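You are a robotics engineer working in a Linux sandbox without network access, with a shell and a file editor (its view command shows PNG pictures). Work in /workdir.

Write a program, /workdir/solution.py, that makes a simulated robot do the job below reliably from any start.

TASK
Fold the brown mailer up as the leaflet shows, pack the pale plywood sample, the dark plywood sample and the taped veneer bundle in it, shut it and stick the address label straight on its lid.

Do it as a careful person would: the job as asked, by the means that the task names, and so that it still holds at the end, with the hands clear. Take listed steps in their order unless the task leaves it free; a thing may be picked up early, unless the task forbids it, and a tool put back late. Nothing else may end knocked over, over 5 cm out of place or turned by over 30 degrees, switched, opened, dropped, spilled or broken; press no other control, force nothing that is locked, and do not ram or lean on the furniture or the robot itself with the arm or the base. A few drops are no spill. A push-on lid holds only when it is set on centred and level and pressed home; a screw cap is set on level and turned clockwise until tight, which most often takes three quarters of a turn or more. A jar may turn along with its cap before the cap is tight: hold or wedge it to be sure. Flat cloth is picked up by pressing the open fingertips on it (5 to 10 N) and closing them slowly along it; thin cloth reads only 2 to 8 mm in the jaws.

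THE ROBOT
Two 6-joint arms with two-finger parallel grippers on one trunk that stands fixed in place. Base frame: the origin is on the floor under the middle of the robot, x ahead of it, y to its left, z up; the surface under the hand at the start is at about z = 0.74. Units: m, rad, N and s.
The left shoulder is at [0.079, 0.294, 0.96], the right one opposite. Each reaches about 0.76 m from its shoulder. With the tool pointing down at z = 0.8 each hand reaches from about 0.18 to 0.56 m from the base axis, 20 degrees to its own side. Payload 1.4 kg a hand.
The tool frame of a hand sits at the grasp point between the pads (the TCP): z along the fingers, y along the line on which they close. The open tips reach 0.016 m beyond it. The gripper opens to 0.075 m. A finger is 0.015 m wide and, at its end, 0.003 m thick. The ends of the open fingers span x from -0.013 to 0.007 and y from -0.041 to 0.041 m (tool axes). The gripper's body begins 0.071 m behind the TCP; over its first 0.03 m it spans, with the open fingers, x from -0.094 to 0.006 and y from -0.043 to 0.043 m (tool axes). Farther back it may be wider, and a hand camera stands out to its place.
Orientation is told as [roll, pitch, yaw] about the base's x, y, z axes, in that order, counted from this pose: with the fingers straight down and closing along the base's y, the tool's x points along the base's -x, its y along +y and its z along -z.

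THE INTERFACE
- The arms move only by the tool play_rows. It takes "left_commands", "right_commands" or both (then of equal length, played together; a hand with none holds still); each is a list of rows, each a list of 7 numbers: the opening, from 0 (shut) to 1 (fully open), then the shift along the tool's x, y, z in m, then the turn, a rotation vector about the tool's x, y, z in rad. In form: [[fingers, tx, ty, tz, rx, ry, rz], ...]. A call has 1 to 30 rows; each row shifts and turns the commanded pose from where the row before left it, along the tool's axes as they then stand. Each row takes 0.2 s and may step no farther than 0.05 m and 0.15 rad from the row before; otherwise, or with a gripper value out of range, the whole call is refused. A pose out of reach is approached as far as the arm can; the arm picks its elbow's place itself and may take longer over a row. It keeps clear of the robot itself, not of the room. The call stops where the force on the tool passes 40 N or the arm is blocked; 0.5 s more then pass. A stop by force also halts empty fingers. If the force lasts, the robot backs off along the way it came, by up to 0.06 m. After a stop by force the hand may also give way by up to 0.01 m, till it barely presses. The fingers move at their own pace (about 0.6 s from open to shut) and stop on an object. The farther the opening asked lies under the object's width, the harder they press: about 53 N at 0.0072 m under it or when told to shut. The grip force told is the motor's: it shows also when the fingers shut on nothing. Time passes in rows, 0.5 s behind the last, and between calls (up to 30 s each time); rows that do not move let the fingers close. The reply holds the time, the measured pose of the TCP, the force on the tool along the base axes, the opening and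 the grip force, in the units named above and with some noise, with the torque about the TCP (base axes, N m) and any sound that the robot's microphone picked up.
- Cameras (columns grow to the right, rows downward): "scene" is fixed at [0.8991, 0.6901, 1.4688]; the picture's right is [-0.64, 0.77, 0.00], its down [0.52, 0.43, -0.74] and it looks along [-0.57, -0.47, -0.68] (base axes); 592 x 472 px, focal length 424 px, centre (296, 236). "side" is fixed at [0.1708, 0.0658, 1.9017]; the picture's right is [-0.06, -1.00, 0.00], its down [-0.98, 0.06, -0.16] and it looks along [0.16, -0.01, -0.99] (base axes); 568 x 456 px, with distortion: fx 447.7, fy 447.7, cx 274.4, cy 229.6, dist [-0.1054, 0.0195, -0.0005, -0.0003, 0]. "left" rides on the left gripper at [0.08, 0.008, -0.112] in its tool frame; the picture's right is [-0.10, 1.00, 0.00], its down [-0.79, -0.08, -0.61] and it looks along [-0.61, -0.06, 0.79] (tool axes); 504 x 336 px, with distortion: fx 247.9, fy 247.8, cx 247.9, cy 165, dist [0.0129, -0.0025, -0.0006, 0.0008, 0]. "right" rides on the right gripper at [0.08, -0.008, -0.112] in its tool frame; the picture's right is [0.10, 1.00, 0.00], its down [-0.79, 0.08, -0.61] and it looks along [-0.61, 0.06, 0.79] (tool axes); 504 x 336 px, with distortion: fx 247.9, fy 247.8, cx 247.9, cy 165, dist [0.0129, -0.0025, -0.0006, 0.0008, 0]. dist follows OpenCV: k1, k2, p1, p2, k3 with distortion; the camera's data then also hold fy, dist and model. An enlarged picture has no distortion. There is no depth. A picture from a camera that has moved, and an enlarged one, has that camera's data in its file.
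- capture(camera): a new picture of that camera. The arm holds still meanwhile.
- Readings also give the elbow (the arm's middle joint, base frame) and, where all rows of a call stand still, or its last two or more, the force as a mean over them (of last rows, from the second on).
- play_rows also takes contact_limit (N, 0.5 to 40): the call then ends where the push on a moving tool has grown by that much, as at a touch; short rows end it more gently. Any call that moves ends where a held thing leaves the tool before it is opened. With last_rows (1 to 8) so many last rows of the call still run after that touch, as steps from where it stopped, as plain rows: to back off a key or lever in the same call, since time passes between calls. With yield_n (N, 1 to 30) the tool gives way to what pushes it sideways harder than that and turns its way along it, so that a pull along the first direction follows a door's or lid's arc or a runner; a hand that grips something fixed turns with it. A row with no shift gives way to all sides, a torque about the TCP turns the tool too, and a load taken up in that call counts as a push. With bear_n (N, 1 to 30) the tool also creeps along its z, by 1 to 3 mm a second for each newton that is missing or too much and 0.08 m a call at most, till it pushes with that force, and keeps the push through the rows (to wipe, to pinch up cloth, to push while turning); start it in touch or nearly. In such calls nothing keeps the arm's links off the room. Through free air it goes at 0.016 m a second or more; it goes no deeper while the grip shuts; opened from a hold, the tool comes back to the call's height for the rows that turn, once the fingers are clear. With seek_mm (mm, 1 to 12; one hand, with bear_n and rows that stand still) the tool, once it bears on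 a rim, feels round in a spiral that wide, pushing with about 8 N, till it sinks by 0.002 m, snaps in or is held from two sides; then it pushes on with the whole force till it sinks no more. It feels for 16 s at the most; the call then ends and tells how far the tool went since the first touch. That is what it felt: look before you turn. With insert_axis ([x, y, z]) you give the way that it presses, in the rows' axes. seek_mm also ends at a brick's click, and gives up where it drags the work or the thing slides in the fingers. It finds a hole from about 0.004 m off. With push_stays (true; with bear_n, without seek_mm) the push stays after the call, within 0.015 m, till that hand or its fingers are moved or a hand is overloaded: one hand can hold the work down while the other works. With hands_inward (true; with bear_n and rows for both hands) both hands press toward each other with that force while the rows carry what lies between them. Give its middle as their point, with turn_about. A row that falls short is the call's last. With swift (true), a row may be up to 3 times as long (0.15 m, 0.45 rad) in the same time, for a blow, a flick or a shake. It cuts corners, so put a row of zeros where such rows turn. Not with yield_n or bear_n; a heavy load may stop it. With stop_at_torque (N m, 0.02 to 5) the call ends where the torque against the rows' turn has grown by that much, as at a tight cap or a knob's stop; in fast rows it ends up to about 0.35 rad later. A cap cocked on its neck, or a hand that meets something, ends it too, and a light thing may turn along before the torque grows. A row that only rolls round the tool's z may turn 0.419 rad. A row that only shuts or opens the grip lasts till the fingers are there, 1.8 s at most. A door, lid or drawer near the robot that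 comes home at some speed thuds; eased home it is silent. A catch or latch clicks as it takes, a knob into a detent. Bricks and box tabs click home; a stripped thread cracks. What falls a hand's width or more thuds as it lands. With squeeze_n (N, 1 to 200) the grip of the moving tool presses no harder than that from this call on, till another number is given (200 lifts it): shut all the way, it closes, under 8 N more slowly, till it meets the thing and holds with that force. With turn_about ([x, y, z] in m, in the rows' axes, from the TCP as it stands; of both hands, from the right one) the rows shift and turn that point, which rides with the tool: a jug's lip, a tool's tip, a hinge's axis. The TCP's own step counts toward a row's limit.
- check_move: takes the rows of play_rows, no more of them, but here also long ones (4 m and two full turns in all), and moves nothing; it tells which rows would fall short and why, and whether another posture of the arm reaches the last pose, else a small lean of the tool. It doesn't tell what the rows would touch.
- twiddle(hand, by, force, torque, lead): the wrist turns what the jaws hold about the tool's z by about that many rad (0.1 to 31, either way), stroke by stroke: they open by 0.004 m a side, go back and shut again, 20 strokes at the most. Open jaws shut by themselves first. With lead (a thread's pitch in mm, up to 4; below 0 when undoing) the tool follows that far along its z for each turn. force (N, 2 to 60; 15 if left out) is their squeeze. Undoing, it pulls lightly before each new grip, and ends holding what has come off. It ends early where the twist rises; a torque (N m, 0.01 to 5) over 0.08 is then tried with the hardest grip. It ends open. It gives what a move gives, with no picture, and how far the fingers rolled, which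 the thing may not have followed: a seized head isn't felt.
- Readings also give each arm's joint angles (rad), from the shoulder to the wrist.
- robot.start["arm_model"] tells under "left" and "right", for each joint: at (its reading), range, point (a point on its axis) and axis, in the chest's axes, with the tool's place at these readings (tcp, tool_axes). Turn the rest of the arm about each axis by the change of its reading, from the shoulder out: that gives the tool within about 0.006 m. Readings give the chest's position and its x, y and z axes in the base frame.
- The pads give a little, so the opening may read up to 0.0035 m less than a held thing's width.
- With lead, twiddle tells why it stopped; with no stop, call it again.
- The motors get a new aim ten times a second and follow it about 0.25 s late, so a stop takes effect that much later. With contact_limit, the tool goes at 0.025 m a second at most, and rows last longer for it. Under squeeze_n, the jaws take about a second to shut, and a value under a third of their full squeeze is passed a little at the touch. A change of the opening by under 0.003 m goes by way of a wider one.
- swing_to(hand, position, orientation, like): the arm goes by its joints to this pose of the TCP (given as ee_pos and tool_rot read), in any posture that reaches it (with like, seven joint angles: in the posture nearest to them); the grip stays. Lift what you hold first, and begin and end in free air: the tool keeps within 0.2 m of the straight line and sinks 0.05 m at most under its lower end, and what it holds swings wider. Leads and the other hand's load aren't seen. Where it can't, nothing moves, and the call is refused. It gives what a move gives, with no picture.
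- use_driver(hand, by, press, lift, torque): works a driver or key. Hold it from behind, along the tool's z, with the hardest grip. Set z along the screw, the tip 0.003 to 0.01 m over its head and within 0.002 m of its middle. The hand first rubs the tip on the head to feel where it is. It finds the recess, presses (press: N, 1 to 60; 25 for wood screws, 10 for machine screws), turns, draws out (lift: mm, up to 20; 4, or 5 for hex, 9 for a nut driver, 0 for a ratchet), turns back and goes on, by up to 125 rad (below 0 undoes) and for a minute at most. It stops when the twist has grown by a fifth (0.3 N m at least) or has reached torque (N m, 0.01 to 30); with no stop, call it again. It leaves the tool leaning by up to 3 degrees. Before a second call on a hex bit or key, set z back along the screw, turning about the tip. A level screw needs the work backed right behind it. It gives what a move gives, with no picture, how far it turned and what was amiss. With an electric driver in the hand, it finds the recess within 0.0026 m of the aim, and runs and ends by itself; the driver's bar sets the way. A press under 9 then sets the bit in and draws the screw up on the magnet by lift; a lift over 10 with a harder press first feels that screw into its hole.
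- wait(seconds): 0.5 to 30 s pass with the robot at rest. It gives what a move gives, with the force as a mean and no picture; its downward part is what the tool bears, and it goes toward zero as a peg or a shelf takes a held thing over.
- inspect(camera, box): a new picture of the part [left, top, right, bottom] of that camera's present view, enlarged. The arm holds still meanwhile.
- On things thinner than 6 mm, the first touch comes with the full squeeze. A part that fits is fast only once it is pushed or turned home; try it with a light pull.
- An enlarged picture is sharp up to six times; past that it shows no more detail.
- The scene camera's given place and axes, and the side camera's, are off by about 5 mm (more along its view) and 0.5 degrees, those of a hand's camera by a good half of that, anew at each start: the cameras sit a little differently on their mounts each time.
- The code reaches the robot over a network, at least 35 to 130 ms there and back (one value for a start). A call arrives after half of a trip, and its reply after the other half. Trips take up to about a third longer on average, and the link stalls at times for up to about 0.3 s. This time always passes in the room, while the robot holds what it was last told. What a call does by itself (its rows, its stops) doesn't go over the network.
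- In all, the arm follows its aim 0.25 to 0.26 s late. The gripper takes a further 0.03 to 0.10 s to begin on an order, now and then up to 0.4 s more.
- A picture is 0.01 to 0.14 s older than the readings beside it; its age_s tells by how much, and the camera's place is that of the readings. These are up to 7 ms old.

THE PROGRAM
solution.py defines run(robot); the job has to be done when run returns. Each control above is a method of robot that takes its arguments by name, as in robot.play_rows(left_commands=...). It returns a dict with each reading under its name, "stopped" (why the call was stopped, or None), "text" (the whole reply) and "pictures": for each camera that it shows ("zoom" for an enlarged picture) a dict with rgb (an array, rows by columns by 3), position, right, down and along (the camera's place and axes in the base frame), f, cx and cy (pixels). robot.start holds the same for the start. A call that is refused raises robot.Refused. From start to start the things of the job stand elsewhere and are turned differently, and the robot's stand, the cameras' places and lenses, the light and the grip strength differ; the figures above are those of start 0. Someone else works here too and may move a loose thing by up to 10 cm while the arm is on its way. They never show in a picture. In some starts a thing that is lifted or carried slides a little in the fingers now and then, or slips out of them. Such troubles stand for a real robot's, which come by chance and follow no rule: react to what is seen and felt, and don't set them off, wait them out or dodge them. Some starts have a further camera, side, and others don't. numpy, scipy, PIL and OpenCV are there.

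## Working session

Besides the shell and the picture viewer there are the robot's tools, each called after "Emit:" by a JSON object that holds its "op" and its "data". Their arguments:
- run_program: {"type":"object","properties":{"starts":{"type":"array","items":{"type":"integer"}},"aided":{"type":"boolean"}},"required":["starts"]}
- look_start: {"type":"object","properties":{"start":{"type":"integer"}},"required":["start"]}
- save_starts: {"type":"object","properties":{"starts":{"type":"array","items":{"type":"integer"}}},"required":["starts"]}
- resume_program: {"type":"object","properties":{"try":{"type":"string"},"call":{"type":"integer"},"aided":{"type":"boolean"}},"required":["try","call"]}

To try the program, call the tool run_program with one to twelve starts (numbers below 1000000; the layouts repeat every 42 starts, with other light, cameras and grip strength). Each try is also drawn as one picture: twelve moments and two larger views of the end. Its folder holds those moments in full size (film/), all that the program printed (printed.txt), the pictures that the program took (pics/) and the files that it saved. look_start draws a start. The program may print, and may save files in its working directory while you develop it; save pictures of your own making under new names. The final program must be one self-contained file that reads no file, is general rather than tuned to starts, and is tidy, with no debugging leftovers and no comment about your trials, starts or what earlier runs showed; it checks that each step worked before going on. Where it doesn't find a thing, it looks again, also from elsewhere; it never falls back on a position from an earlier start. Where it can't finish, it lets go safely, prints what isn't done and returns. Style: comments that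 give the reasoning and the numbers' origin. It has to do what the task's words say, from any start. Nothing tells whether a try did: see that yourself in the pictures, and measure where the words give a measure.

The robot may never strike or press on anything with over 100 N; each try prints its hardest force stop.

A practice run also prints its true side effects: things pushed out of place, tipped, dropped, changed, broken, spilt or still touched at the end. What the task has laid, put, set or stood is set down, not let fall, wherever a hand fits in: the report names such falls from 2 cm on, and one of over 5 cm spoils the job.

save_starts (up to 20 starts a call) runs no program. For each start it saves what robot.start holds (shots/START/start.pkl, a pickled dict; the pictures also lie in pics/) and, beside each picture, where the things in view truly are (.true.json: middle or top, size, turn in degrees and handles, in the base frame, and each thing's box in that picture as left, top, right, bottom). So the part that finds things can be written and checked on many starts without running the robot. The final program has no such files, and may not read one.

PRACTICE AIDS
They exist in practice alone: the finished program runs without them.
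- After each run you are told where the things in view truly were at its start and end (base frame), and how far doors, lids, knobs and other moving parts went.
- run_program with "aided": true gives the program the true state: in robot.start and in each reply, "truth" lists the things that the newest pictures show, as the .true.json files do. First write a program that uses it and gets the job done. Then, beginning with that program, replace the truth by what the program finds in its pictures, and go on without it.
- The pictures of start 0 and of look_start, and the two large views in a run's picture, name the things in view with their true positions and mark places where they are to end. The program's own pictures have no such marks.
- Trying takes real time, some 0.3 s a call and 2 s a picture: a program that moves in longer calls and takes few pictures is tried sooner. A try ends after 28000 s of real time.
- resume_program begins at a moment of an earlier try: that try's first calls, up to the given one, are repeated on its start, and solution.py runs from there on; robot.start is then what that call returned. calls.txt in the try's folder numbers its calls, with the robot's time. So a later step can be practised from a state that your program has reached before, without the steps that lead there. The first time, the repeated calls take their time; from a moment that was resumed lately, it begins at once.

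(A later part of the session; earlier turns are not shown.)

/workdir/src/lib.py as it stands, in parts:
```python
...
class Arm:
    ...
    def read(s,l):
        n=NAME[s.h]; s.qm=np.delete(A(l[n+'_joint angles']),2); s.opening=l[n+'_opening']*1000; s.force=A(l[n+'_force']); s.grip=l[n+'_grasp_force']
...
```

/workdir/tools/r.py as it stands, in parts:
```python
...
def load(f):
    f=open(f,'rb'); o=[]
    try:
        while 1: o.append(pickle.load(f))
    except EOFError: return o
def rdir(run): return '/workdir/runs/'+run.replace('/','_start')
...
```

```bash
cd /workdir; cat src/vis.py src/see.py; cat tools/mk.py tools/r.py tools/brief.sh tools/sweep.sh; cat tools/mock.py
```

```text
# ---- pictures ----
CARD=3.
SLOTS=[[(sx*95.4,sy*20),(sx*99.8,sy*20),(sx*99.8,sy*45.5),(sx*95.4,sy*45.5)] for sx in(1,-1) for sy in(1,-1)]
def inside(poly,P):
    a=A(poly,float); b=np.roll(a,-1,0); d=b-a; y=P[:,1:2]
    return (((a[:,1]>y)!=(b[:,1]>y))&(P[:,0:1]<a[:,0]+(y-a[:,1])*d[:,0]/np.where(d[:,1]==0,1e-9,d[:,1]))).sum(1)%2==1
def on_card(P): return np.any([inside(p[3],P) for p in PANELS.values()],0)&~np.any([inside(s,P) for s in SLOTS],0)
def outline(step=5):
    """points along each panel's border: panel number, place, outward normal, and whether a crease runs there"""
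    rows=[]
    for i,(n,(_,_,_,poly)) in enumerate(PANELS.items()):
        for ring in [poly]+(SLOTS if n=='base' else []):
            for a,b in zip(A(ring,float),np.roll(A(ring,float),-1,0)):
                L=norm(b-a)
                if L<3: continue
                k=max(1,int(L/step)); P=a+(b-a)*((np.arange(k)+.5)/k)[:,None]; o=A([b[1]-a[1],a[0]-b[0]])/L
                if inside(ring,P[:1]+.3*o)[0]==(ring is poly): o=-o
                rows.append(np.c_[np.full(k,i),P,np.tile(o,(k,1)),on_card(P+1.2*o)])
    r=np.vstack(rows); return r[:,0].astype(int),np.c_[r[:,1:3],0*r[:,0]],np.c_[r[:,3:5],0*r[:,0]],r[:,5]>0
EDGE_PANEL,EDGE_AT,EDGE_OUT,EDGE_CREASE=outline()
GREEN=A([98,123,100.])
class View:
    def __init__(s,pic):
        rgb=pic['rgb'].astype(np.float32); s.p=A(pic['position'])*1000; s.R=frame(pic['along'],pic['right'])
        s.f=A([pic['f'],pic.get('fy',pic['f'])]); s.c=A([pic['cx'],pic['cy']]); s.k=pic.get('dist',np.zeros(5))
        c=rgb[::4,::4].reshape(-1,3); c=c[(c[:,1]>1.1*c[:,0])&(c[:,1]>1.05*c[:,2])&(c[:,1]>45)]
        s.rgb=rgb*(GREEN/np.median(c,0) if len(c)>150 else np.ones(3)).astype(np.float32); s.soft=cv2.GaussianBlur(s.rgb,(0,0),.7)
        s.spread=np.r_[[rad(.5)]*3,5,5,5]
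    def pixel(s,P,pose=None):
        R,p=pose or (s.R,s.p); d=(P-p)@R; U=(d[...,:2]/np.maximum(d[...,2:],5)).clip(-1.6,1.6); k=s.k
        if not k[0]: return U*s.f+s.c
        x,y=U[...,0],U[...,1]; r=x*x+y*y; g=1+k[0]*r+k[1]*r*r
        return np.stack([x*g+2*k[2]*x*y+k[3]*(r+2*x*x),y*g+k[2]*(r+2*y*y)+2*k[3]*x*y],-1)*s.f+s.c
    def sample(s,U,im=None): return cv2.remap(s.soft if im is None else im,U[...,0].astype(np.float32),U[...,1].astype(np.float32),cv2.INTER_LINEAR,borderMode=cv2.BORDER_REPLICATE)
    def within(s,U,m=3): h,w=s.rgb.shape[:2]; return (U[...,0]>m)&(U[...,0]<w-1-m)&(U[...,1]>m)&(U[...,1]<h-1-m)
    def shows(s,P,U): return s.within(U)&((P-s.p)@s.R[:,2]>.55*norm(P-s.p,axis=-1))&(s.sample(U[None] if U.ndim==2 else U,s.open).reshape(U.shape[:-1])>0)
    def moved(s,x): return expm(x[:3])@s.R,s.p+x[3:]
    def across(s,U,n,L):
        """colours on lines across edge points U, in half pixels: offsets, the fall of red there, and the colours 3 px before and behind"""
        o=np.arange(-L-3,L+3.1,.5); W=U[:,None]+o[:,None]*n[:,None]; C=s.sample(W)
        return o[6:-6],C[:,4:-8]-C[:,8:-4],C[:,:-12],C[:,12:],s.within(W[:,6:-6])
def light(c): return c[...,0]+c[...,1]+c[...,2]+30
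def warmth(c): return (c[...,0]-c[...,1])/light(c)
def yellowness(c): return (c[...,0]-c[...,2])/light(c)
def is_card(c): return (warmth(c)>.01)&(yellowness(c)>.065)&(c[...,0]>70)
def is_table(c): return (warmth(c)<-.04)&(c[...,1]>1.08*c[...,2])
def normals(v,P,T,out,pose):
    U=v.pixel(P,pose); t=v.pixel(P+T,pose)-U; n=t[:,::-1]*[1,-1]/np.maximum(norm(t,axis=1),1e-6)[:,None]
    return U,n*np.sign(((v.pixel(P+out,pose)-U)*n).sum(1))[:,None]
def peaks(o,g,ok,L,least):
    """where on each line the step g is strongest, nearer ones preferred, and which lines have a step at all"""
    sc=np.where(ok,g,0)*np.exp(-.5*(o/L)**2); j=np.clip(sc.argmax(1),1,len(o)-2); i=np.arange(len(j)); a,b,c=g[i,j-1],g[i,j],g[i,j+1]
    return o[j]+.5*np.clip(.5*(a-c)/np.minimum(a-2*b+c,-1e-6),-1,1),sc[i,j]>least
def settle(res,x,prior,scale,rounds=4):
    """robust least squares; prior is the information on x about 0. Gives x, the residuals and the information that they add"""
    step=1e-3/np.sqrt(np.diag(prior)); r=res(x); J=np.stack([(res(x+e*h)-r)/h for e,h in zip(np.eye(len(x)),step)],1); dx=0*x
    for _ in range(rounds):
        w=.25/(1+((r+J@dx)/scale)**2)**1.5/scale**2; H=J.T@(J*w[:,None]); dx=-np.linalg.solve(H+prior,J.T@(w*r)+prior@x)
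    return x+dx,r+J@dx,H
def placed(pose): return rot(Z,pose[2]),A([pose[0],pose[1],TABLE])
def flat_edges(v,P,O,pose,L):
    U,n=normals(v,P,np.cross(Z,O),O,pose); o,fall,a,b,ok=v.across(U,n,L)
    d,good=peaks(o,fall[...,0]/(a[...,0]+20),ok&is_card(a)&(is_table(b)|(is_card(b)&(L<5))),L,.06)
    return good,(U+d[:,None]*n)[good],n[good]
def sight(v,pose,prior,L=32):
    """where the camera must be to see the flat blank as it does: the change of its pose, the information on that, and the edge points that fit"""
    M,c=placed(pose); P=(EDGE_AT[~EDGE_CREASE]+CARD*Z)@M.T+c; O=EDGE_OUT[~EDGE_CREASE]@M.T; x=np.zeros(6)
    for l in[l for l in(32,32,24,16,10,6,4,3,3) if l<=L]:
        good,E,n=flat_edges(v,P,O,v.moved(x),l)
        x,r,H=settle(lambda x:((v.pixel(P[good],v.moved(x))-E)*n).sum(1),x,prior,max(.5,l/4))
    return x,H,int((abs(r)<.7).sum())
def find_flat(views):
    """pose of the flat blank: its shape is slid and turned over the pictures laid on the table, then fitted to the edges"""
    px=5; g=np.stack(np.meshgrid(np.arange(-100,1000,px),np.arange(-650,650,px),[TABLE],indexing='ij'),-1)[:,:,0]; votes=0
    for v in views: U=v.pixel(g); c=v.sample(U); votes=votes+(is_card(c)*1.-is_table(c))*(v.within(U)&((g-v.p)@v.R[:,2]>50))
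    t=np.stack(np.meshgrid(*[np.arange(-350,351,px)]*2,indexing='ij'),-1); shape=on_card(t.reshape(-1,2)*1.).reshape(t.shape[:2]).astype(np.float32)
    shape=2*shape-cv2.dilate(shape,np.ones((13,13))); mid=len(t)//2; best=[]
    for yaw in range(0,360,3):
        m=cv2.matchTemplate(np.clip(votes,-1,1).astype(np.float32),cv2.warpAffine(shape,cv2.getRotationMatrix2D((mid,mid),yaw,1),shape.shape),cv2.TM_CCORR)
        i,j=np.unravel_index(m.argmax(),m.shape); best.append((m.max()/np.abs(shape).sum(),*g[i+mid,j+mid,:2],(yaw+270)%360-270))
    score,*pose=max(best); pose=A(pose,float); x=np.zeros(3+6*len(views)); prior=np.diag(1/np.concatenate([[20,20,5]]+[v.spread for v in views])**2)
    def points(x): M,c=placed(pose+x[:3]); return (EDGE_AT[~EDGE_CREASE]+CARD*Z)@M.T+c,EDGE_OUT[~EDGE_CREASE]@M.T
    for L in(24,16,10,6,4,3):
        found=[flat_edges(v,*points(x),v.moved(d),L) for v,d in zip(views,x[3:].reshape(-1,6))]
        def res(x): P=points(x)[0]; return np.concatenate([((v.pixel(P[k],v.moved(d))-E)*n).sum(1) for v,d,(k,E,n) in zip(views,x[3:].reshape(-1,6),found)])
        x,r,_=settle(res,x,prior,max(.5,L/4))
    return pose+x[:3],score,int((abs(r)<.7).sum())
def finger_outline():
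    """points, directions and outward sides of the open fingers' outline as the hand's camera sees it (tool frame)"""
    rows=[]
    for s in(1,-1):
        face=[(x,37.5*s,z) for x,z in((5.5,14.1),(-2.7,14.5),(-6.7,11.5),(-15.2,2),(-26,-14.2),(-36,-29.6))]
        back=[(7.5,(37.5+t)*s,z) for t,z in((1.6,14.6),(3.7,5.6),(5.3,-4.4),(7.2,-14.4),(13.6,-29.4),(19.9,-44.4))]
        for line,out in((face,(0,-s,0)),(back,(0,s,0)),([(6.9,39.4*s,13.8),(6.9,38.2*s,13.8)],(1,0,1))):
            rows+=[np.r_[a+(b-a)*u,unit(b-a),out] for a,b in zip(A(line),A(line)[1:]) for u in(.125,.375,.625,.875)]
    return np.split(A(rows),3,1)
FINGER_AT,FINGER_DIR,FINGER_OUT=finger_outline()
def seat(v,h):
    """how the camera sits on its mount, from the open fingers' outline, and the information on that"""
    Rm,pm=mount(h); pose=lambda x:(expm(x[:3])@Rm,pm+x[3:]); x=np.zeros(6)
    for L in(16,10,6,3,3):
        U,n=normals(v,FINGER_AT,FINGER_DIR,FINGER_OUT,pose(x)); o,fall,a,b,_=v.across(U,n,L)
        d,good=peaks(o,-fall.mean(-1),(is_card(b)|is_table(b))&(b.max(-1)>1.4*a.max(-1)),L,7); E=(U+d[:,None]*n)[good]
        x,r,H=settle(lambda x:((v.pixel(FINGER_AT[good],pose(x))-E)*n[good]).sum(1),x,np.diag(1/SPREAD[28:]**2),max(.7,L/4))
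    return x,H,int((abs(r)<.7).sum())
def read_joints(v,h): Rm,pm=mount(h); R=v.R@Rm.T; return ik(h,v.p-R@pm,R)[0]
def camera_slopes(h,q,play,cal):
    """the camera's true pose, and how it turns and shifts with each hidden error"""
    R,p=true_camera(h,q,play,cal); step=[true_camera(h,q,play,cal+e*1e-3) for e in np.diag(SPREAD)]
    return R,p,np.stack([np.r_[logm(a@R.T),b-p]/1e-3 for a,b in step],1)
def learn(arm,v,pose):
    """one picture of the flat blank improves the arm's hidden errors (a Kalman step, in units of their spread); False if it doesn't fit"""
    v.R,v.p,J=camera_slopes(arm.h,v.q,v.play,arm.cal); noise=np.diag(np.r_[[.001]*3,[.3]*3]**2); C=J@arm.doubt@J.T+noise
    x,H,n=sight(v,pose,np.linalg.inv(C)); odd=x@np.linalg.solve(C,x); log('  learn',n,round(odd),deg(x[:3]),x[3:])
    if n<60 or odd>40: return False
    R,p=v.moved(x); W=np.linalg.inv(np.eye(6)+H@noise)@H; x=np.linalg.solve(H+1e-9*np.linalg.inv(C),(H+np.linalg.inv(C))@x); info=np.linalg.inv(arm.doubt)+J.T@W@J; g=J.T@W@x
    m,Hm,k=seat(v,arm.h)
    if k>50: D=np.diag(SPREAD)[28:]; info=info+D.T@Hm@D/4; g=g+D.T@Hm@(m-arm.cal[28:])/4
    arm.doubt=np.linalg.inv(info); arm.cal=arm.cal+SPREAD*(arm.doubt@g); v.R,v.p=R,p
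    return True
AWAY=A([-.2,.2,1.3,1.5,1.57,0]); WATCH=ik(RIGHT,A([275.,-262,1020])-aim(30,60)@TIP,aim(30,60))[0]
LOOKS=A([[-.1,.35,1.84,1.1,1.04,-.32],[.07,-.38,2.24,.76,1.08,-.61],[.34,-.22,2.79,-.41,1.3,-1.46],[1.01,.29,2.25,-.19,2,-1.45],[.68,.45,1.86,.32,1.86,-1.55],
         [.74,.98,.82,1.1,1.25,-1.14],[1.03,.49,1.62,1.25,2.02,-.27],[.96,.95,.82,1.37,1.92,1.13],[.28,.27,2.29,-.13,1.18,1.81]])
# ---- the things on the table ----
CELL=5; GRID=np.stack(np.meshgrid(np.arange(100,1000,CELL),np.arange(-750,751,CELL),[0.],indexing='ij'),-1)[:,:,0]
LIMBS=np.split(np.arange(len(RADIUS)+2),np.cumsum([len(FINGER),len(FINGER),12,3,3,len(MOTOR),len(FOREARM)]))
def mask_arms(v,postures):
    """marks the pixels that the arms may cover, limb by limb"""
    v.open=np.ones(v.rgb.shape[:2],np.uint8); ring=A([[np.cos(a),np.sin(a)] for a in rad(np.arange(0,360,30))])@v.R[:,:2].T
    for h,(q,opening,shift) in postures.items():
        B=np.r_[balls(h,q,opening),fk(h,q)[2][1:3]]+shift; far=norm(B-v.p,axis=1); r=np.r_[RADIUS,55,55]+np.minimum(.05*far,16)
        for limb in LIMBS:
            k=limb[((B[limb]-v.p)@v.R[:,2]>r[limb])&(far[limb]>60)]
            if len(k): cv2.fillConvexPoly(v.open,cv2.convexHull(v.pixel(B[k,None]+r[k,None,None]*ring).reshape(-1,2).astype(np.int32)),0)
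def laid_out(views,z,*tests):
    """for each test of colour, the share of the views in which a cell at height z passes it; sharper views count more"""
    total=0; weight=1e-9
    for v in views:
        P=GRID+z*Z; U=v.pixel(P); c=v.sample(U); w=v.shows(P,U)*(v.p[2]-z)/norm(P-v.p,axis=-1)**2; total=total+A([t(c) for t in tests])*w; weight=weight+w
    return (total/weight).astype(np.float32)
def rectangle(half,centre=(0,0)):
    t=np.stack(np.meshgrid(*[np.arange(-120,121,CELL)]*2,indexing='ij'),-1); return (np.abs(t-centre)<=half).all(-1).astype(np.float32)
def match(layers,yaws):
    """the best score at each cell, and its yaw, of templates laid over their maps"""
    turned=lambda t,a:cv2.warpAffine(t,cv2.getRotationMatrix2D((len(t)//2,len(t)//2),float(a),1),t.shape)/np.abs(t).sum()
    scores=A([sum(cv2.filter2D(m,-1,turned(t,a),borderType=cv2.BORDER_CONSTANT) for m,t in layers) for a in yaws]); return scores.max(0),A(yaws)[scores.argmax(0)]
def footprint(b,grow=0):
    """the cells that the mailer covers, seen from above"""
    m=np.zeros(GRID.shape[:2],np.uint8)
    for n,(R,t) in fold(b.ang).items():
        P=(A([[x,y,0] for x,y in PANELS[n][3]])@R.T+t)@b.M.T+b.c; cv2.fillPoly(m,[np.round((P-GRID[0,0])[:,1::-1]/CELL).astype(np.int32)],1)
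    return cv2.distanceTransform(1-m,cv2.DIST_L2,5)*CELL<=grow
def is_wood(c): return (warmth(c)>-.005)&(yellowness(c)>.05)
def is_white(c): return (c.min(-1)>125)&(np.abs(yellowness(c))<.05)
def is_dark(c): return (c.max(-1)<125)&(warmth(c)>-.035)&(yellowness(c)<.03)
SAMPLE=A([50,24,9.]); LABEL=A([33,45,0.]); LABEL_Z=815.
def fit_block(views,pose,half,z,inner,outer,step,reach=(12,8,5,3,3)):
    """fits a block's outline to the pictures. Gives its pose and the share of its outline that was found"""
    corners=A([[x,y,u] for x in(-1,1) for y in(-1,1) for u in(-1,1)])*half; at=lambda x,P:P@rot(Z,pose[2]+x[2]).T+[pose[0]+x[0],pose[1]+x[1],z]; x=np.zeros(3); u=np.linspace(.12,.88,12)[:,None,None]
    for L in reach:
        found=[]; tried=1e-9
        for v in views:
            a=corners[cv2.convexHull(v.pixel(at(x,corners)).astype(np.float32),returnPoints=False)[:,0]]; d=np.roll(a,-1,0)-a; k=norm(d,axis=1)>30; P=(a[k]+u*d[k]).reshape(-1,3); T=np.tile(d[k]/50,(len(u),1))
            U,n=normals(v,at(x,P),at(x,T)-at(x,0*T),at(x,P/50)-at(x,0*P),None); o,fall,c,e,ok=v.across(U,n,L); shown=v.shows(at(x,P),U)
            off,good=peaks(o,step(fall,c),ok&inner(c)&outer(e),L,.04); good&=shown; found.append((v,P[good],(U+off[:,None]*n)[good],n[good])); tried+=shown.sum()
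        x,r,_=settle(lambda x:np.concatenate([((v.pixel(at(x,P))-E)*n).sum(1) for v,P,E,n in found]),x,np.diag(1/A([25,25,20.])**2),max(.7,L/4))
    return pose+x,(np.abs(r)<1.5).sum()/max(tried,24)
def greening(fall,c): return (fall[...,0]-fall[...,1]+.3*np.abs(fall[...,0]))/(c.mean(-1)+20)
def find_samples(views,mailer):
    """poses of the wooden blocks that lie free on the table, the surer ones first"""
    wood,table=laid_out(views,TABLE+9,is_wood,is_table); wood[mailer]=0; table[mailer]=.7; inside=rectangle((50,22)); ring=rectangle((72,47))-rectangle((57,32))
    score,yaw=match([(wood-table,inside),(table-wood,ring)],range(0,180,6)); score[mailer]=0; found=[]
    while score.max()>1:
        i=np.unravel_index(score.argmax(),score.shape); found.append((A([*GRID[i][:2],yaw[i]]),score[i])); score[norm(GRID-GRID[i],axis=-1)<50]=0
    return found
def fit_sample(views,pose): return fit_block(views,pose,SAMPLE,TABLE+9,is_wood,is_table,greening)
def find_label(views):
    """the white label lies on the dark feeder, which reaches out behind it"""
    white,dark=laid_out(views,LABEL_Z,is_white,is_dark); score,yaw=match([(white-.5*dark,rectangle((30,42))),(dark-white,rectangle((55,52),(0,38))*(1-rectangle((38,50))))],range(-270,90,5))
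    i=np.unravel_index(score.argmax(),score.shape); return A([*GRID[i][:2],yaw[i]]),score[i]
def fit_label(views,pose): return fit_block(views,pose,LABEL,LABEL_Z,lambda c:c.min(-1)>110,lambda c:~is_white(c),lambda fall,c:fall[...,2]/(c[...,2]+20),(8,5,3,3))
class Clutter:
    """whatever hides the table and is nothing known; it is taken to be as high as the leaflet's stand"""
    def __init__(s,views,known):
        bare=np.any([laid_out([v],TABLE,is_table)[0]>.5 for v in views],0); s.table=cv2.morphologyEx((bare|known).astype(np.uint8),cv2.MORPH_CLOSE,np.ones((3,3)))
        inner=cv2.morphologyEx(s.table,cv2.MORPH_OPEN,np.ones((9,9))); i,j=(np.flatnonzero(inner.sum(k)>25) for k in(1,0)); top=np.zeros_like(inner); top[i[0]:,j[0]+3:j[-1]-2]=1
        solid=cv2.morphologyEx((1-s.table)*top,cv2.MORPH_OPEN,np.ones((7,7)))*(GRID[...,0]>430); s.gap=cv2.distanceTransform(1-solid.astype(np.uint8),cv2.DIST_L2,5)*CELL
    def away(s,P): return np.hypot(lookup(s.gap,P),np.maximum(P[...,2]-TABLE-280,0))
def lookup(m,P): return m[tuple(np.clip(((P[...,k]-GRID[0,0,k])/CELL+.5).astype(int),0,m.shape[k]-1) for k in(0,1))]
# mk.py EXP [RUN CALL]: builds solution.py from lib.py + geo.py + ops.py + EXP; with RUN CALL embeds the commanded state at that call
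import sys,pickle,glob,base64
exec(open("/workdir/tools/keep.py").read())
pre='CMD=None\nCALS=%r\n'%({k:{h:c.tolist() for h,c in v.items()} for k,v in pickle.load(open('/workdir/tools/cals.pkl','rb')).items()},)
if len(sys.argv)>2:
    d=sorted(glob.glob(f'/workdir/runs/{sys.argv[2]}*'))[0]; n=int(sys.argv[3])
    t=float([l for l in open(d+'/calls.txt') if l.split()[0]==str(n)][0].split()[1])
    f=open(d+'/rec.pkl','rb'); best=None
    try:
        while 1:
            r=pickle.load(f)
            if r[2]['t']<=t+0.06: best=r
    except EOFError: pass
    print('resume after',best[0],best[2]['t']); pre+='import pickle,base64\nCMD=pickle.loads(base64.b64decode(%r))\n'%base64.b64encode(pickle.dumps(best[1]))
open('/workdir/solution.py','w').write(''.join(open(f'/workdir/src/{n}.py').read() for n in('lib','geo','vis','plan','see','fit','ops','end',sys.argv[1])))
# offline state of a real run: fits(run) lists its looks; at(run,i) rebuilds the rig at look i; views(l) rebuilds its pictures
exec(open('/workdir/tools/o.py').read()); import glob
def load(f):
    f=open(f,'rb'); o=[]
    try:
        while 1: o.append(pickle.load(f))
    except EOFError: return o
def rdir(run): return '/workdir/runs/'+run.replace('/','_start')
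def fits(run): return load(rdir(run)+'/fits.pkl')
def views(l):
    out=[]
    for d in l['views']:
        v=View({**d['pic'],'rgb':cv2.imdecode(d['pic']['rgb'],-1)}); v.R,v.p,v.spread=d['R'],d['p'],d['spread']; v.open=cv2.imdecode(d['open'],-1); prepare(v,[]); out.append(v)
    return out
def st(l,real=False): a=l['real'] if real else l['ang']; return A([*l['pose'],*[a[k] for k in UNKNOWNS[3:]]],float)
def at(run,i=-1):
    l=fits(run)[i]; b=Off(l['pose']); b.ang=dict(l['ang']); b.packed=l['packed']; b.things=l['things']; r=[e for e in load(rdir(run)+'/rec.pkl') if e[2]['t']<=l['t']][-1]
    for h in NAME: a=Arm(h,r[2]); a.__dict__.update(r[1][h]); b.arm[h]=a
    for n in SAMPLES:
        if n not in b.packed: note(b,n,b.things[n])
    pose=b.things['label']; c=A([*pose[:2],LABEL_Z]); b.blocks['label']=Block(c,pose[2],[45,57,10]); b.blocks['feeder']=Block([*(c+38*rot(Z,pose[2])@Y)[:2],777],pose[2],[72,71,44])
    if 'clutter' in l: c=b.blocks['clutter']=Clutter.__new__(Clutter); c.gap=l['clutter'].astype(np.float32); c.table=l['table']
    return b
def draw(views,state,name='view/s.png',w=500):
    O=Outline(state); ims=[]
    for v in views:
        im=np.clip(v.rgb,0,255).astype(np.uint8)[...,::-1].copy(); im[v.open==0]//=2; k,step,n,ww,backed=O.seen(v); P=O.P[k]
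        for u,bk in zip(v.pixel(P+step),backed): cv2.circle(im,tuple(np.round(u*8).astype(int)),6,(255,0,0) if bk else(0,0,255),-1,cv2.LINE_AA,3)
        s=min(w/im.shape[1],.8*w/im.shape[0]); im=cv2.resize(im,None,fx=s,fy=s,interpolation=cv2.INTER_AREA); ims.append(cv2.copyMakeBorder(im,0,int(.8*w)-im.shape[0],0,w-im.shape[1],0))
    row=np.hstack(ims)
    if name: cv2.imwrite(name,row)
    return row
def posed(b,**k): c=copy.copy(b); c.ang=bent(b.ang,**k); return c
#!/bin/bash
# brief.sh RUN: one line per step
for d in /workdir/runs/$1_start${2:-*}; do echo "== $(basename $d)"; grep -E "^(STEP|ANG|RETRY|FAIL|END|LEARNT|cost|plan (haul|carry|rake)|transfer|   !!)" $d/log.txt | python3 -c "
import sys,re
old={}; o=''; pp=None
for l in sys.stdin:
    l=l.rstrip()
    if l.startswith('STEP'): print(o,end=' | ' if len(o)<45 else '\n'); o=l.split()[-2][:5].upper()+':'
    elif l.startswith('ANG'):
        l,_,err=l.partition(' err'); a={k:int(v) for k,v in re.findall(r'(\w+)=(-?\d+)',l)}; p=[int(x) for x in l[l.index('[')+1:l.index(']')].replace('.',' ').split()]; d={k:a.get(k,0) for k in {*a,*old} if abs(a.get(k,0)-old.get(k,0))>6 and(k in a or abs(old[k])<60)}; old.update(d); q=float(l.split()[2][1:])
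        if not pp or max(abs(x-y) for x,y in zip(p,pp))>5: o+=' '+str(p).replace(' ','')
        pp=p; o+=' '+' '.join(f'{k}{v}' for k,v in sorted(d.items()))+f' q{q}'*(q<.85)
    elif l.startswith('cost'): o+=' '+l.split()[1][:3]+'='+l.split()[2].split('.')[0]
    elif l.startswith('LEARNT'): o+=' cal'+'/'.join(l.split()[1:])
    elif l.startswith('plan'): o+=' '+l.split()[1]
    elif l.startswith('transfer'): o+=' T'+l.split()[1][0]
    elif l.startswith('   !!'): o+=' !'+('slip' if 'left the tool' in l else 'FORCE' if 'force on' in l else 'reach' if 'out of reach' in l else 'click' if 'click' in l else 'thud' if 'thud' in l else l[5:60])
    else: o+=' '+l[:70]
print(o)"; done
#!/bin/bash
# mock of many layouts in the background: sweep.sh JOBS layouts...
export OMP_NUM_THREADS=1 SOL=/tmp/sweep_sol.py SHOW=FAIL,RETRY,END; cp /workdir/solution.py $SOL; J=$1; shift; mkdir -p /tmp/sweep
printf "%s\n" "$@" | xargs -P $J -I{} sh -c 'nice -n 19 python3 /workdir/tools/mock.py {} > /tmp/sweep/{}.txt 2>&1'
# smoke test of solution.py on an ideal robot: mock.py START
import os,sys,pickle,json,glob
s0=int(sys.argv[1]); os.makedirs(f'/tmp/m_start{s0}',exist_ok=True); os.chdir(f'/tmp/m_start{s0}'); exec(open(os.environ.get('SOL','/workdir/solution.py')).read())
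class Mock:
    Refused=Exception
    def __init__(s):
        s.start=pickle.load(open(f'/workdir/shots/{s0%42}/start.pkl','rb')); s.t=0; s.n=0
        s.start['truth']=[t for f in glob.glob(f'/workdir/shots/{s0%42}/pics/*.true.json') for t in json.load(open(f))['things']]
        if 0:
            for h in NAME: s.start[NAME[h]+'_joint angles']=np.insert(CMD[h]['qc'],2,0)
            s.start['truth']=[]; ANG.update(CMD['ang'])
        s.pose={h:fk(h,np.delete(A(s.start[NAME[h]+'_joint angles']),2))[:2] for h in NAME}; s.l=dict(s.start,text='',stopped=None,truth=[]); s.l['text']='t: 0'
    def play_rows(s,**k):
        for h in NAME:
            p,R=s.pose[h]
            for r in k.get(NAME[h]+'_commands',[]): p=p+R@A(r[1:4])*1000; R=R@expm(r[4:]); s.l[NAME[h]+'_opening']=r[0]*.075
            s.pose[h]=p,R; s.l[NAME[h]+'_joint angles']=np.insert(ik(h,p,R)[0],2,0)
        s.t+=.5+.2*max(len(k.get(n+'_commands',[])) for n in NAME.values()); s.l['t']=round(s.t,1); return dict(s.l)
    def capture(s,camera): return dict(s.l,pictures=s.start['pictures'])
    def inspect(s,**k): return dict(s.l)
    def wait(s,seconds): return dict(s.l)
    def swing_to(s,**k): return dict(s.l)
Rig.need=lambda s,h:A([0,0,1e-6]); Rig.at=lambda s,h,pt=TIP:s.goal(h,pt).p
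ANG={k:0 for k in(*PANELS,'tilt')}; ANG.update({a.split('=')[0]:float(a.split('=')[1]) for a in sys.argv[2:]}); _tr=Rig.truth
_b=Rig.box
def _box(s):
    if not hasattr(s,'boxed'): _b(s); s.boxed=1
Rig.box=_box
def after(name,f):
    old=globals()[name]
    def new(b,*a,**k):
        g=old(b,*a,**k); yield next(g); next(g,None); b.latched.add(a[0]); b.ang=bent(b.ang,**f(*a))
    globals()[name]=new
after('roll',lambda n:dict({n+k:a for k,a in LATCHED.items()},fw=87,bw=84))
_tk=take_ear
def take_ear(b,h,*a):
    try: _tk(b,h,*a)
    except Short as e:
        if str(e)!='ear slips': raise
on_feeder=lambda *a:False
def look(b): b.truth(); log('ANG',b.last['t'],A([*b.c[:2],b.yaw]).round())
def survey(b):
    b.box(); b.joints({h:WATCH for h in NAME},75); T={n.split()[0]:A([t['centre'][0]*1000,t['centre'][1]*1000,t['yaw']]) for n,t in b.th.items() if 'sample' in n or 'bundle' in n or n=='address label'}
    for n,k in zip(SAMPLES,('pale','dark','taped')): note(b,n,T[k])
    note_label(b,T['address']); views=[View(p) for c,p in m.start['pictures'].items() if c in b.fixed]; st=m.start
    for v in views: mask_arms(v,{h:(np.delete(A(st[NAME[h]+'_joint angles']),2),75,0) for h in NAME})
    known=footprint(b,25)|np.any([k.away(GRID*[1,1,0]+k.c*Z)<(55 if n=='feeder' else 30) for n,k in b.blocks.items()],0)|((GRID[...,0]<590)&(GRID[...,0]>200)&(np.abs(GRID[...,1]-40)<600)); b.blocks['clutter']=Clutter(views,known)
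_rt=retreat
def retreat(b):
    if not os.path.exists('state.pkl'): pickle.dump({k:v for k,v in b.__dict__.items() if k not in('r','last','cams')},open('state.pkl','wb'))
    if os.environ.get('STOP','1')=='1': raise KeyboardInterrupt
    _rt(b)
if os.path.exists('state.pkl'): os.remove('state.pkl')
seek=lambda *a:0; snap=lambda *a:None; find_label=lambda v:(0,0); fit_label=lambda v,p:(B.things['label'],1)
_rk=rake
def rake(b,n): _rk(b,n); note(b,n,b.things[n]-[50,0,0])
_rd=Arm.read
def _r(s,l): _rd(s,l); s.opening=47 if abs(s.opening-40)<.1 else s.opening
Arm.read=_r; _i=Rig.__init__
def _init(s,r): global B; B=s; _i(s,r)
Rig.__init__=_init
m=Mock(); t0=time.time()
try: run(m)
except KeyboardInterrupt: log('FAIL',[l for l in open('log.txt') if l.startswith('STEP')][-1:])
print('start',s0,'time',round(m.t),'cpu',round(time.time()-t0)); print(''.join(l[:170].rstrip()+'\n' for l in open('log.txt') if l.startswith(tuple(os.environ.get('SHOW','FAIL,RETRY,END,plan,transfer,label').split(',')))))
```

```bash
cd /workdir; for s in 252 253 256 257 259 262 260; do echo "== $s"; sed -n '/^STEP stick/,$p' runs/068_start$s/log.txt | grep -E "^(LABEL|plan label|at |held|peel|up |white|arc|hold|off|RETRY|   !!)" | cut -c1-150 | head -14; done; ls runs/068_start252 ; tail -30 runs/068_start252/printed.txt
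```

```text
== 252
LABEL [ 381.8 -339.1 -122.4] 1.7552841 0.9302325581179016
plan label 4.7 [ 0.6  0.4 -0.7] [ 0.1 -0.2 -1. ]
at 1288.2 R[323 -181 76] d[3 -1 0] F[-1 -2 1] o28 box[7 0 1]0/0 
held 1290.8 L[-268 -87 282] d[0 0 0] F[1 0 -1] o75 R[325 -174 87] d[6 6 11] F[-5 -2 7] 
peel 1292.1 R[320 -184 93] d[4 1 4] F[1 0 -1] 
up 1293.7 R[304 -191 127] d[2 0 2] F[0 1 -2] 
white 105 36
arc 1300.7 R[22 -34 75] d[3 0 6] F[-1 -1 3] 
hold 1308.5 L[20 21 69] d[0 -1 1] F[2 2 11] o40 
off 1313.5 R[23 -72 71] d[3 0 -1] F[0 1 0] o10 
off 1321.1 R[21 -76 111] d[1 1 2] F[0 0 -1] o40 
== 253
LABEL [ 574.2 -233.6  -53. ] 1.49571 0.7499999999829546
plan label 2.6 [-0.6  0.7 -0.4] [ 0.  0. -1.]
at 1172.6 R[336 42 76] d[1 1 1] F[-2 -1 1] o28 box[3 0 1]0/0 
held 1175.5 L[-236 -97 284] d[2 3 4] F[0 0 -2] o75 R[337 46 82] d[2 4 7] F[0 0 2] o1 
peel 1176.9 R[334 37 90] d[-1 0 0] F[1 2 -1] 
up 1178.7 R[352 25 126] d[2 3 1] F[1 1 -1] 
white 126 55
arc 1186.5 R[23 -33 69] d[3 1 -1] F[1 0 2] 
hold 1193.0 L[20 22 68] d[0 0 0] F[3 3 12] o40 
off 1197.8 R[23 -72 73] d[3 0 0] F[0 1 -2] o10 
off 1203.9 R[21 -75 113] d[1 2 4] F[0 0 -1] o40 
== 256
LABEL [ 521.8 -255.6  -56.4] 1.6072541 0.6888888888735804
plan label 4.6 [-0.5  0.7 -0.6] [ 0.2 -0.1 -1. ]
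at 1358.2 R[262 121 76] d[0 0 0] F[1 -2 1] o28 box[-3 -3 1]-1/0 
held 1361.4 L[-205 -216 285] d[-1 0 1] F[-1 0 0] o75 R[260 124 84] d[-3 3 8] F[0 -2 3] 
peel 1362.8 R[264 115 91] d[0 1 2] F[-1 1 -2] 
up 1364.6 R[276 101 126] d[1 0 1] F[-1 1 -2] 
white 59 26
arc 1373.0 R[19 -33 74] d[-1 1 5] F[-1 -1 1] box[-3 -3 1]0/0 
hold 1382.3 L[17 24 69] d[-3 2 1] F[-1 3 13] o39 box[-2 -3 1]0/0 
off 1387.1 R[21 -72 73] d[0 0 0] F[1 0 -1] o10 
off 1395.9 R[19 -77 110] d[-1 0 1] F[-1 1 -1] o40 
== 257
LABEL [ 650.9 -163.9  -97.6] 1.7564441 0.8863636363434918
plan label 3.0 [ 0.   0.8 -0.6] [ 0.1 -0.2 -1. ]
at 1214.7 R[274 135 75] d[2 -1 -1] F[-1 -2 0] o28 box[2 -5 1]-1/0 
held 1217.4 L[-223 -93 282] d[-1 1 2] F[0 0 -1] o75 R[274 141 86] d[2 5 10] F[0 -2 2] 
peel 1218.8 R[276 129 89] d[3 1 0] F[-1 1 -2] 
up 1220.4 R[274 112 126] d[2 1 1] F[-1 3 -2] 
white 119 40
arc 1226.3 R[21 -32 75] d[1 2 4] F[0 -1 3] 
hold 1233.6 L[19 25 70] d[-1 3 2] F[0 0 11] o40 
off 1238.6 R[24 -72 73] d[4 1 0] F[0 1 -2] o11 
off 1245.9 R[21 -75 115] d[1 2 6] F[0 1 -1] o40 
== 259
LABEL [ 482.1 -400.5  -64.3] 1.5297725 0.9333333333125927
plan label 6.6 [-0.3  0.8 -0.6] [-0.1  0.2 -1. ]
at 1143.6 R[429 123 74] d[0 2 -1] F[0 -1 1] o28 box[-6 -4 1]0/0 
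held 1146.3 L[-188 -201 280] d[1 -1 1] F[0 1 0] o75 R[427 129 84] d[-1 8 9] F[0 -4 5] 
peel 1147.7 R[426 115 91] d[-1 1 1] F[0 1 -3] 
up 1149.3 R[434 98 125] d[0 0 0] F[-1 2 -1] 
white 121 52
arc 1158.9 R[21 -33 73] d[1 1 3] F[-1 0 2] box[-6 -3 1]0/0 
hold 1167.8 L[19 20 69] d[-1 -2 1] F[2 1 11] o40 box[-5 -4 1]1/0 
off 1172.7 R[23 -72 72] d[3 0 -1] F[1 0 -1] o10 fw=88
off 1182.0 R[21 -79 108] d[1 -2 -1] F[0 0 -1] o40 
== 262
LABEL [ 472.2 -253.9  -61.3] 1.5470464 0.7045454545294422
plan label 2.9 [-0.5  0.8 -0.4] [ 0.1  0.2 -1. ]
at 1284.7 R[292 -67 76] d[-2 -1 0] F[0 -1 1] o28 box[-3 3 1]-1/0 
held 1291.1 L[-262 -99 284] d[0 1 3] F[1 0 -1] o75 R[292 -64 82] d[-1 2 6] F[1 -1 3] 
peel 1292.5 R[292 -71 93] d[-2 1 4] F[1 1 -1] 
up 1294.4 R[308 -87 127] d[1 1 2] F[0 1 -2] 
white 126 56
arc 1302.3 R[22 -34 70] d[2 -1 0] F[1 -1 2] 
hold 1309.4 L[19 23 68] d[-1 1 0] F[0 0 11] o40 
off 1314.5 R[23 -72 72] d[3 0 -1] F[0 0 -1] o10 
off 1320.8 R[21 -76 111] d[1 1 2] F[0 1 -1] o40 
== 260
LABEL [ 672.5 -274.1 -122.7] 1.9160037 0.8260869565037808
plan label 4.7 [ 0.3  0.7 -0.6] [ 0.3 -0.3 -0.9]
at 1191.8 R[299 171 77] d[2 -2 2] F[-1 -7 4] o28 box[9 -3 1]0/0 
held 1194.6 L[-296 -87 287] d[0 1 5] F[0 0 0] o75 R[297 178 89] d[0 5 13] F[-2 -4 4] 
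peel 1196.0 R[297 168 91] d[0 2 1] F[0 2 -1] 
up 1197.6 R[290 152 125] d[4 2 0] F[0 4 -2] 
white 96 62
RETRY the label stayed on the feeder
LABEL [ 721.3 -257.4 -191. ] 1.0133519 0.24999999999305558
RETRY no hand can bring the label to the lid
LABEL [ 817.3  158.9 -183.3] 1.3829169 0.5999999999828572
RETRY no hand can bring the label to the lid
calls.txt
film
film.png
fits.pkl
log.txt
pics
printed.txt
rec.pkl
solution.py
```

```bash
cd /workdir; cat tools/o.py; python3 - <<'E'
exec(open('/workdir/tools/r.py').read())
r=load(rdir('068/252')+'/rec.pkl')
print(r[-1][1]['th']['address label'])
for s in (252,253,256,257,259,262):
    r=load(rdir(f'068/{s}')+'/rec.pkl'); th=r[-1][1]['th']; l=th['address label']; m=th['brown mailer']
    print(s,l['centre'],l['yaw'],l.get('tilt'),l.get('size'),m['centre'],m['yaw'])
E
```

```text
# offline planner bench
import os,sys,time
os.chdir('/tmp'); CMD=None
for _n in('lib','geo','vis','plan','see','fit','ops','end'): exec(open(f'/workdir/src/{_n}.py').read())
os.chdir('/workdir')
class Off(Rig):
    def __init__(s,pose,**ang):
        s.ang=dict({k:0 for k in(*PANELS,'tilt')},**ang); s.set(*pose); s.blocks={}; s.things={}; s.packed={}; s.shun={}; s.arm={h:type('a',(),{'cal':USUAL*0}) for h in NAME}
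def taz(R):
    z=R[:,2]; t=deg(np.arccos(-z[2])); az=deg(np.arctan2(z[1],z[0])); r=logm(aim(t,az).T@R)[2]; return f'({t:.0f},{az:.0f},{deg(r):.0f})'
def tell(b,plan,full=1):
    if not plan or len(plan)==1: print('none'); return
    cost,h,g,stages,way=plan[:5]; print(round(cost,1),NAME[h],'hold',g and (g.p,taz(g.R),g.g))
    if full:
        C=rate(b,-h,g.p[None],g.R[None],g.g,b.ang,{'base':20})[1][0] if g else None
        for s,e in zip(stages,way):
            q,B,c=rate(b,h,e.p[None],e.R[None],e.g,s.ang,s.touch,e.pt)
            print('  ',e.p.round(),taz(e.R),deg(q[0]).round(),round(c[0],1),room(b,B[0],s.ang,s.touch,1),g and round(float(apart(B,C)[0])),g and room(b,C,s.ang,{'base':20},1),f'off{s.off(e.R[None])[0]:.0f}' if hasattr(s,'off') else '')
def log(*a): VERB and print(*a)
VERB=0
def solo(b,pushes):
    best=(np.inf,'.')
    for p in pushes:
        for h in NAME:
            o=choices(b,h,p.stages)
            if o: best=min(best,(chain(o)[0],NAME[h][0]))
    return best
def amap(f,ang,xs=(480,400,320),ys=(100,0,-100),yaws=(-180,-150,-120,-105,-90)):
    print('    '+' '.join(f'{a:<13}' for a in yaws))
    for x in xs:
        o=''
        for a in yaws:
            for y in ys:
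                b=Off((x,y,a),**ang); c,h=solo(b,f(b)); o+=f'{h}{min(c,99):<3.0f}' if c<np.inf else '.   '
            o+='| '
        print(x,o)
def counts(b,h,stages):
    o=[]
    for s in stages: p,l=s.place(POSES); o.append(int((rate(b,h,p,POSES,s.opening,s.ang,s.touch)[2]+l<np.inf).sum()))
    return o
def why(b,h,stages,k):
    for s in stages:
        e=s.goals[k]; R=b.M@e.R; q,m=ik(h,b.c+b.M@e.p-R@e.pt,R); B=balls(h,q,e.g); print('  ',e.p.round(),taz(e.R),e.g,deg(q).round(),round(deg(m)),room(b,B,s.ang,s.touch,1))
def hold_near(s): return lambda P:norm((P-[-10*s,0,0])[:,:2]*[1,2],axis=1)/40+np.where(s*P[:,0]>15,np.inf,0)
def blame(b,h,stages,ks=None,label=lambda k:k):
    for k in ks or range(len(stages[0].goals)):
        o=[]
        for i,s in enumerate(stages):
            e=s.goals[k]; R=b.M@e.R; q,m=ik(h,b.c+b.M@e.p-R@e.pt,R); B=balls(h,q,e.g); bad={n:v for n,v in room(b,B,s.ang,s.touch,1).items() if v[0]<.3}
            lim=np.minimum(q-LIM[:,0],LIM[:,1]-q)
            if deg(m)<4: o.append(f'{i}:q{lim.argmin()+1}({deg(m):.0f})')
            elif bad: o.append(f'{i}:'+','.join(f'{n}{v[1]}({v[0]})' for n,v in bad.items()))
        print(label(k),' '.join(o[:5]) or 'OK')
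BOX=dict(fw=90,bw=90,rfe=90,lfe=90,rbe=90,lbe=90,row=90,low=90,rwt=90,lwt=90,riw=90,liw=90)
def state(n):
    b=Off((400,0,-90)); b.__dict__.update(pickle.load(open(f'/tmp/m_start{n}/state.pkl','rb'))); return b
def plot(bs,name='view/s.png'):
    out=[]
    for b in bs:
        im=np.zeros(GRID.shape[:2]+(3,),np.uint8); c=b.blocks['clutter']; im[c.table>0]=(60,110,60); im[c.gap==0]=(0,0,200); im[footprint(b)]=(70,130,190)
        for n,k in b.blocks.items():
            if n!='clutter': im[k.away(GRID*[1,1,0]+k.c*Z)==0]=(255,255,255) if n=='label' else(40,40,40) if n=='feeder' else(150,220,240)
        out.append(im[::-1,::-1])
    out+=[0*out[0]]*(-len(out)%4); cv2.imwrite(name,np.vstack([np.hstack(out[i:i+4]) for i in range(0,len(out),4)]))
{'name': 'address label', 'centre': [0.436, 0.003, 0.803], 'size': [0.066, 0.09, 0.0], 'yaw': -82.0, 'tilt': 2, 'foot_top_z': [0.801, 0.805]}
252 [0.436, 0.003, 0.803] -82.0 2 [0.066, 0.09, 0.0] [0.434, 0.031, 0.741] -73.0
253 [0.425, 0.04, 0.803] -72.0 2 [0.066, 0.09, 0.0] [0.427, 0.055, 0.741] -76.0
256 [0.427, -0.01, 0.803] -110.0 2 [0.066, 0.09, 0.0] [0.435, 0.011, 0.741] -103.0
257 [0.418, 0.052, 0.803] -74.0 2 [0.066, 0.09, 0.0] [0.417, 0.07, 0.741] -77.0
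259 [0.419, 0.015, 0.803] -108.0 2 [0.066, 0.09, 0.0] [0.428, 0.035, 0.741] -102.0
262 [0.435, 0.012, 0.803] -73.0 2 [0.066, 0.09, 0.0] [0.436, 0.033, 0.741] -76.0
```

```bash
cd /workdir; ls runs/068_start252/pics | tail -12; python3 - <<'E'
exec(open('/workdir/tools/r.py').read())
import json
for s in (252,253,256,257,259,262,260):
    r=load(rdir(f'068/{s}')+'/rec.pkl'); i=[k for k,e in enumerate(r) if e[0]=='up'][-1]
    print(s,r[i][2]['t'],{k:v for k,v in r[i+1][1]['th']['address label'].items() if k!='name'})
    L=[l for l in open(rdir(f'068/{s}')+'/calls.txt') if len(l.split())>2 and l.split()[1].replace('.','').isdigit() and r[i][2]['t']-.1<float(l.split()[1])<r[i+1][2]['t']]
    print(''.join(L)[:400])
E
```

```text
786_zoom.json
786_zoom.png
787_zoom.json
787_zoom.png
815_zoom.json
815_zoom.png
816_zoom.json
816_zoom.png
817_zoom.json
817_zoom.png
818_zoom.json
818_zoom.png
252 1293.7 {'centre': [0.448, 0.01, 0.856], 'size': [0.066, 0.09, 0.0], 'yaw': -82.0, 'tilt': 51, 'foot_top_z': [0.821, 0.891]}
728 1293.7 s play_rows
729 1293.8 s inspect
730 1293.8 s inspect

253 1178.7 {'centre': [0.443, 0.039, 0.864], 'size': [0.066, 0.09, 0.0], 'yaw': -72.0, 'tilt': 33, 'foot_top_z': [0.837, 0.891]}
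670 1178.7 s play_rows
671 1178.7 s inspect
672 1178.8 s inspect

256 1364.6 {'centre': [0.438, -0.01, 0.857], 'size': [0.066, 0.09, 0.0], 'yaw': -110.0, 'tilt': 43, 'foot_top_z': [0.826, 0.888]}
752 1364.6 s play_rows
753 1364.7 s inspect
754 1364.7 s inspect

257 1220.4 {'centre': [0.433, 0.051, 0.859], 'size': [0.066, 0.09, 0.0], 'yaw': -73.0, 'tilt': 43, 'foot_top_z': [0.825, 0.894]}
676 1220.4 s play_rows
677 1220.5 s inspect
678 1220.5 s inspect

259 1149.3 {'centre': [0.436, 0.013, 0.862], 'size': [0.066, 0.09, 0.0], 'yaw': -108.0, 'tilt': 41, 'foot_top_z': [0.828, 0.895]}
637 1149.3 s play_rows
638 1149.3 s inspect
639 1149.4 s inspect

262 1294.4 {'centre': [0.453, 0.013, 0.864], 'size': [0.066, 0.09, 0.0], 'yaw': -73.0, 'tilt': 33, 'foot_top_z': [0.837, 0.89]}
675 1294.4 s play_rows
676 1294.5 s inspect
677 1294.6 s inspect

260 1197.6 {'centre': [0.313, -0.253, 0.996], 'size': [0.066, 0.09, 0.0], 'yaw': 64.0, 'tilt': 82, 'foot_top_z': [0.942, 1.05]}
661 1197.6 s play_rows
662 1197.7 s inspect
663 1197.8 s inspect
```

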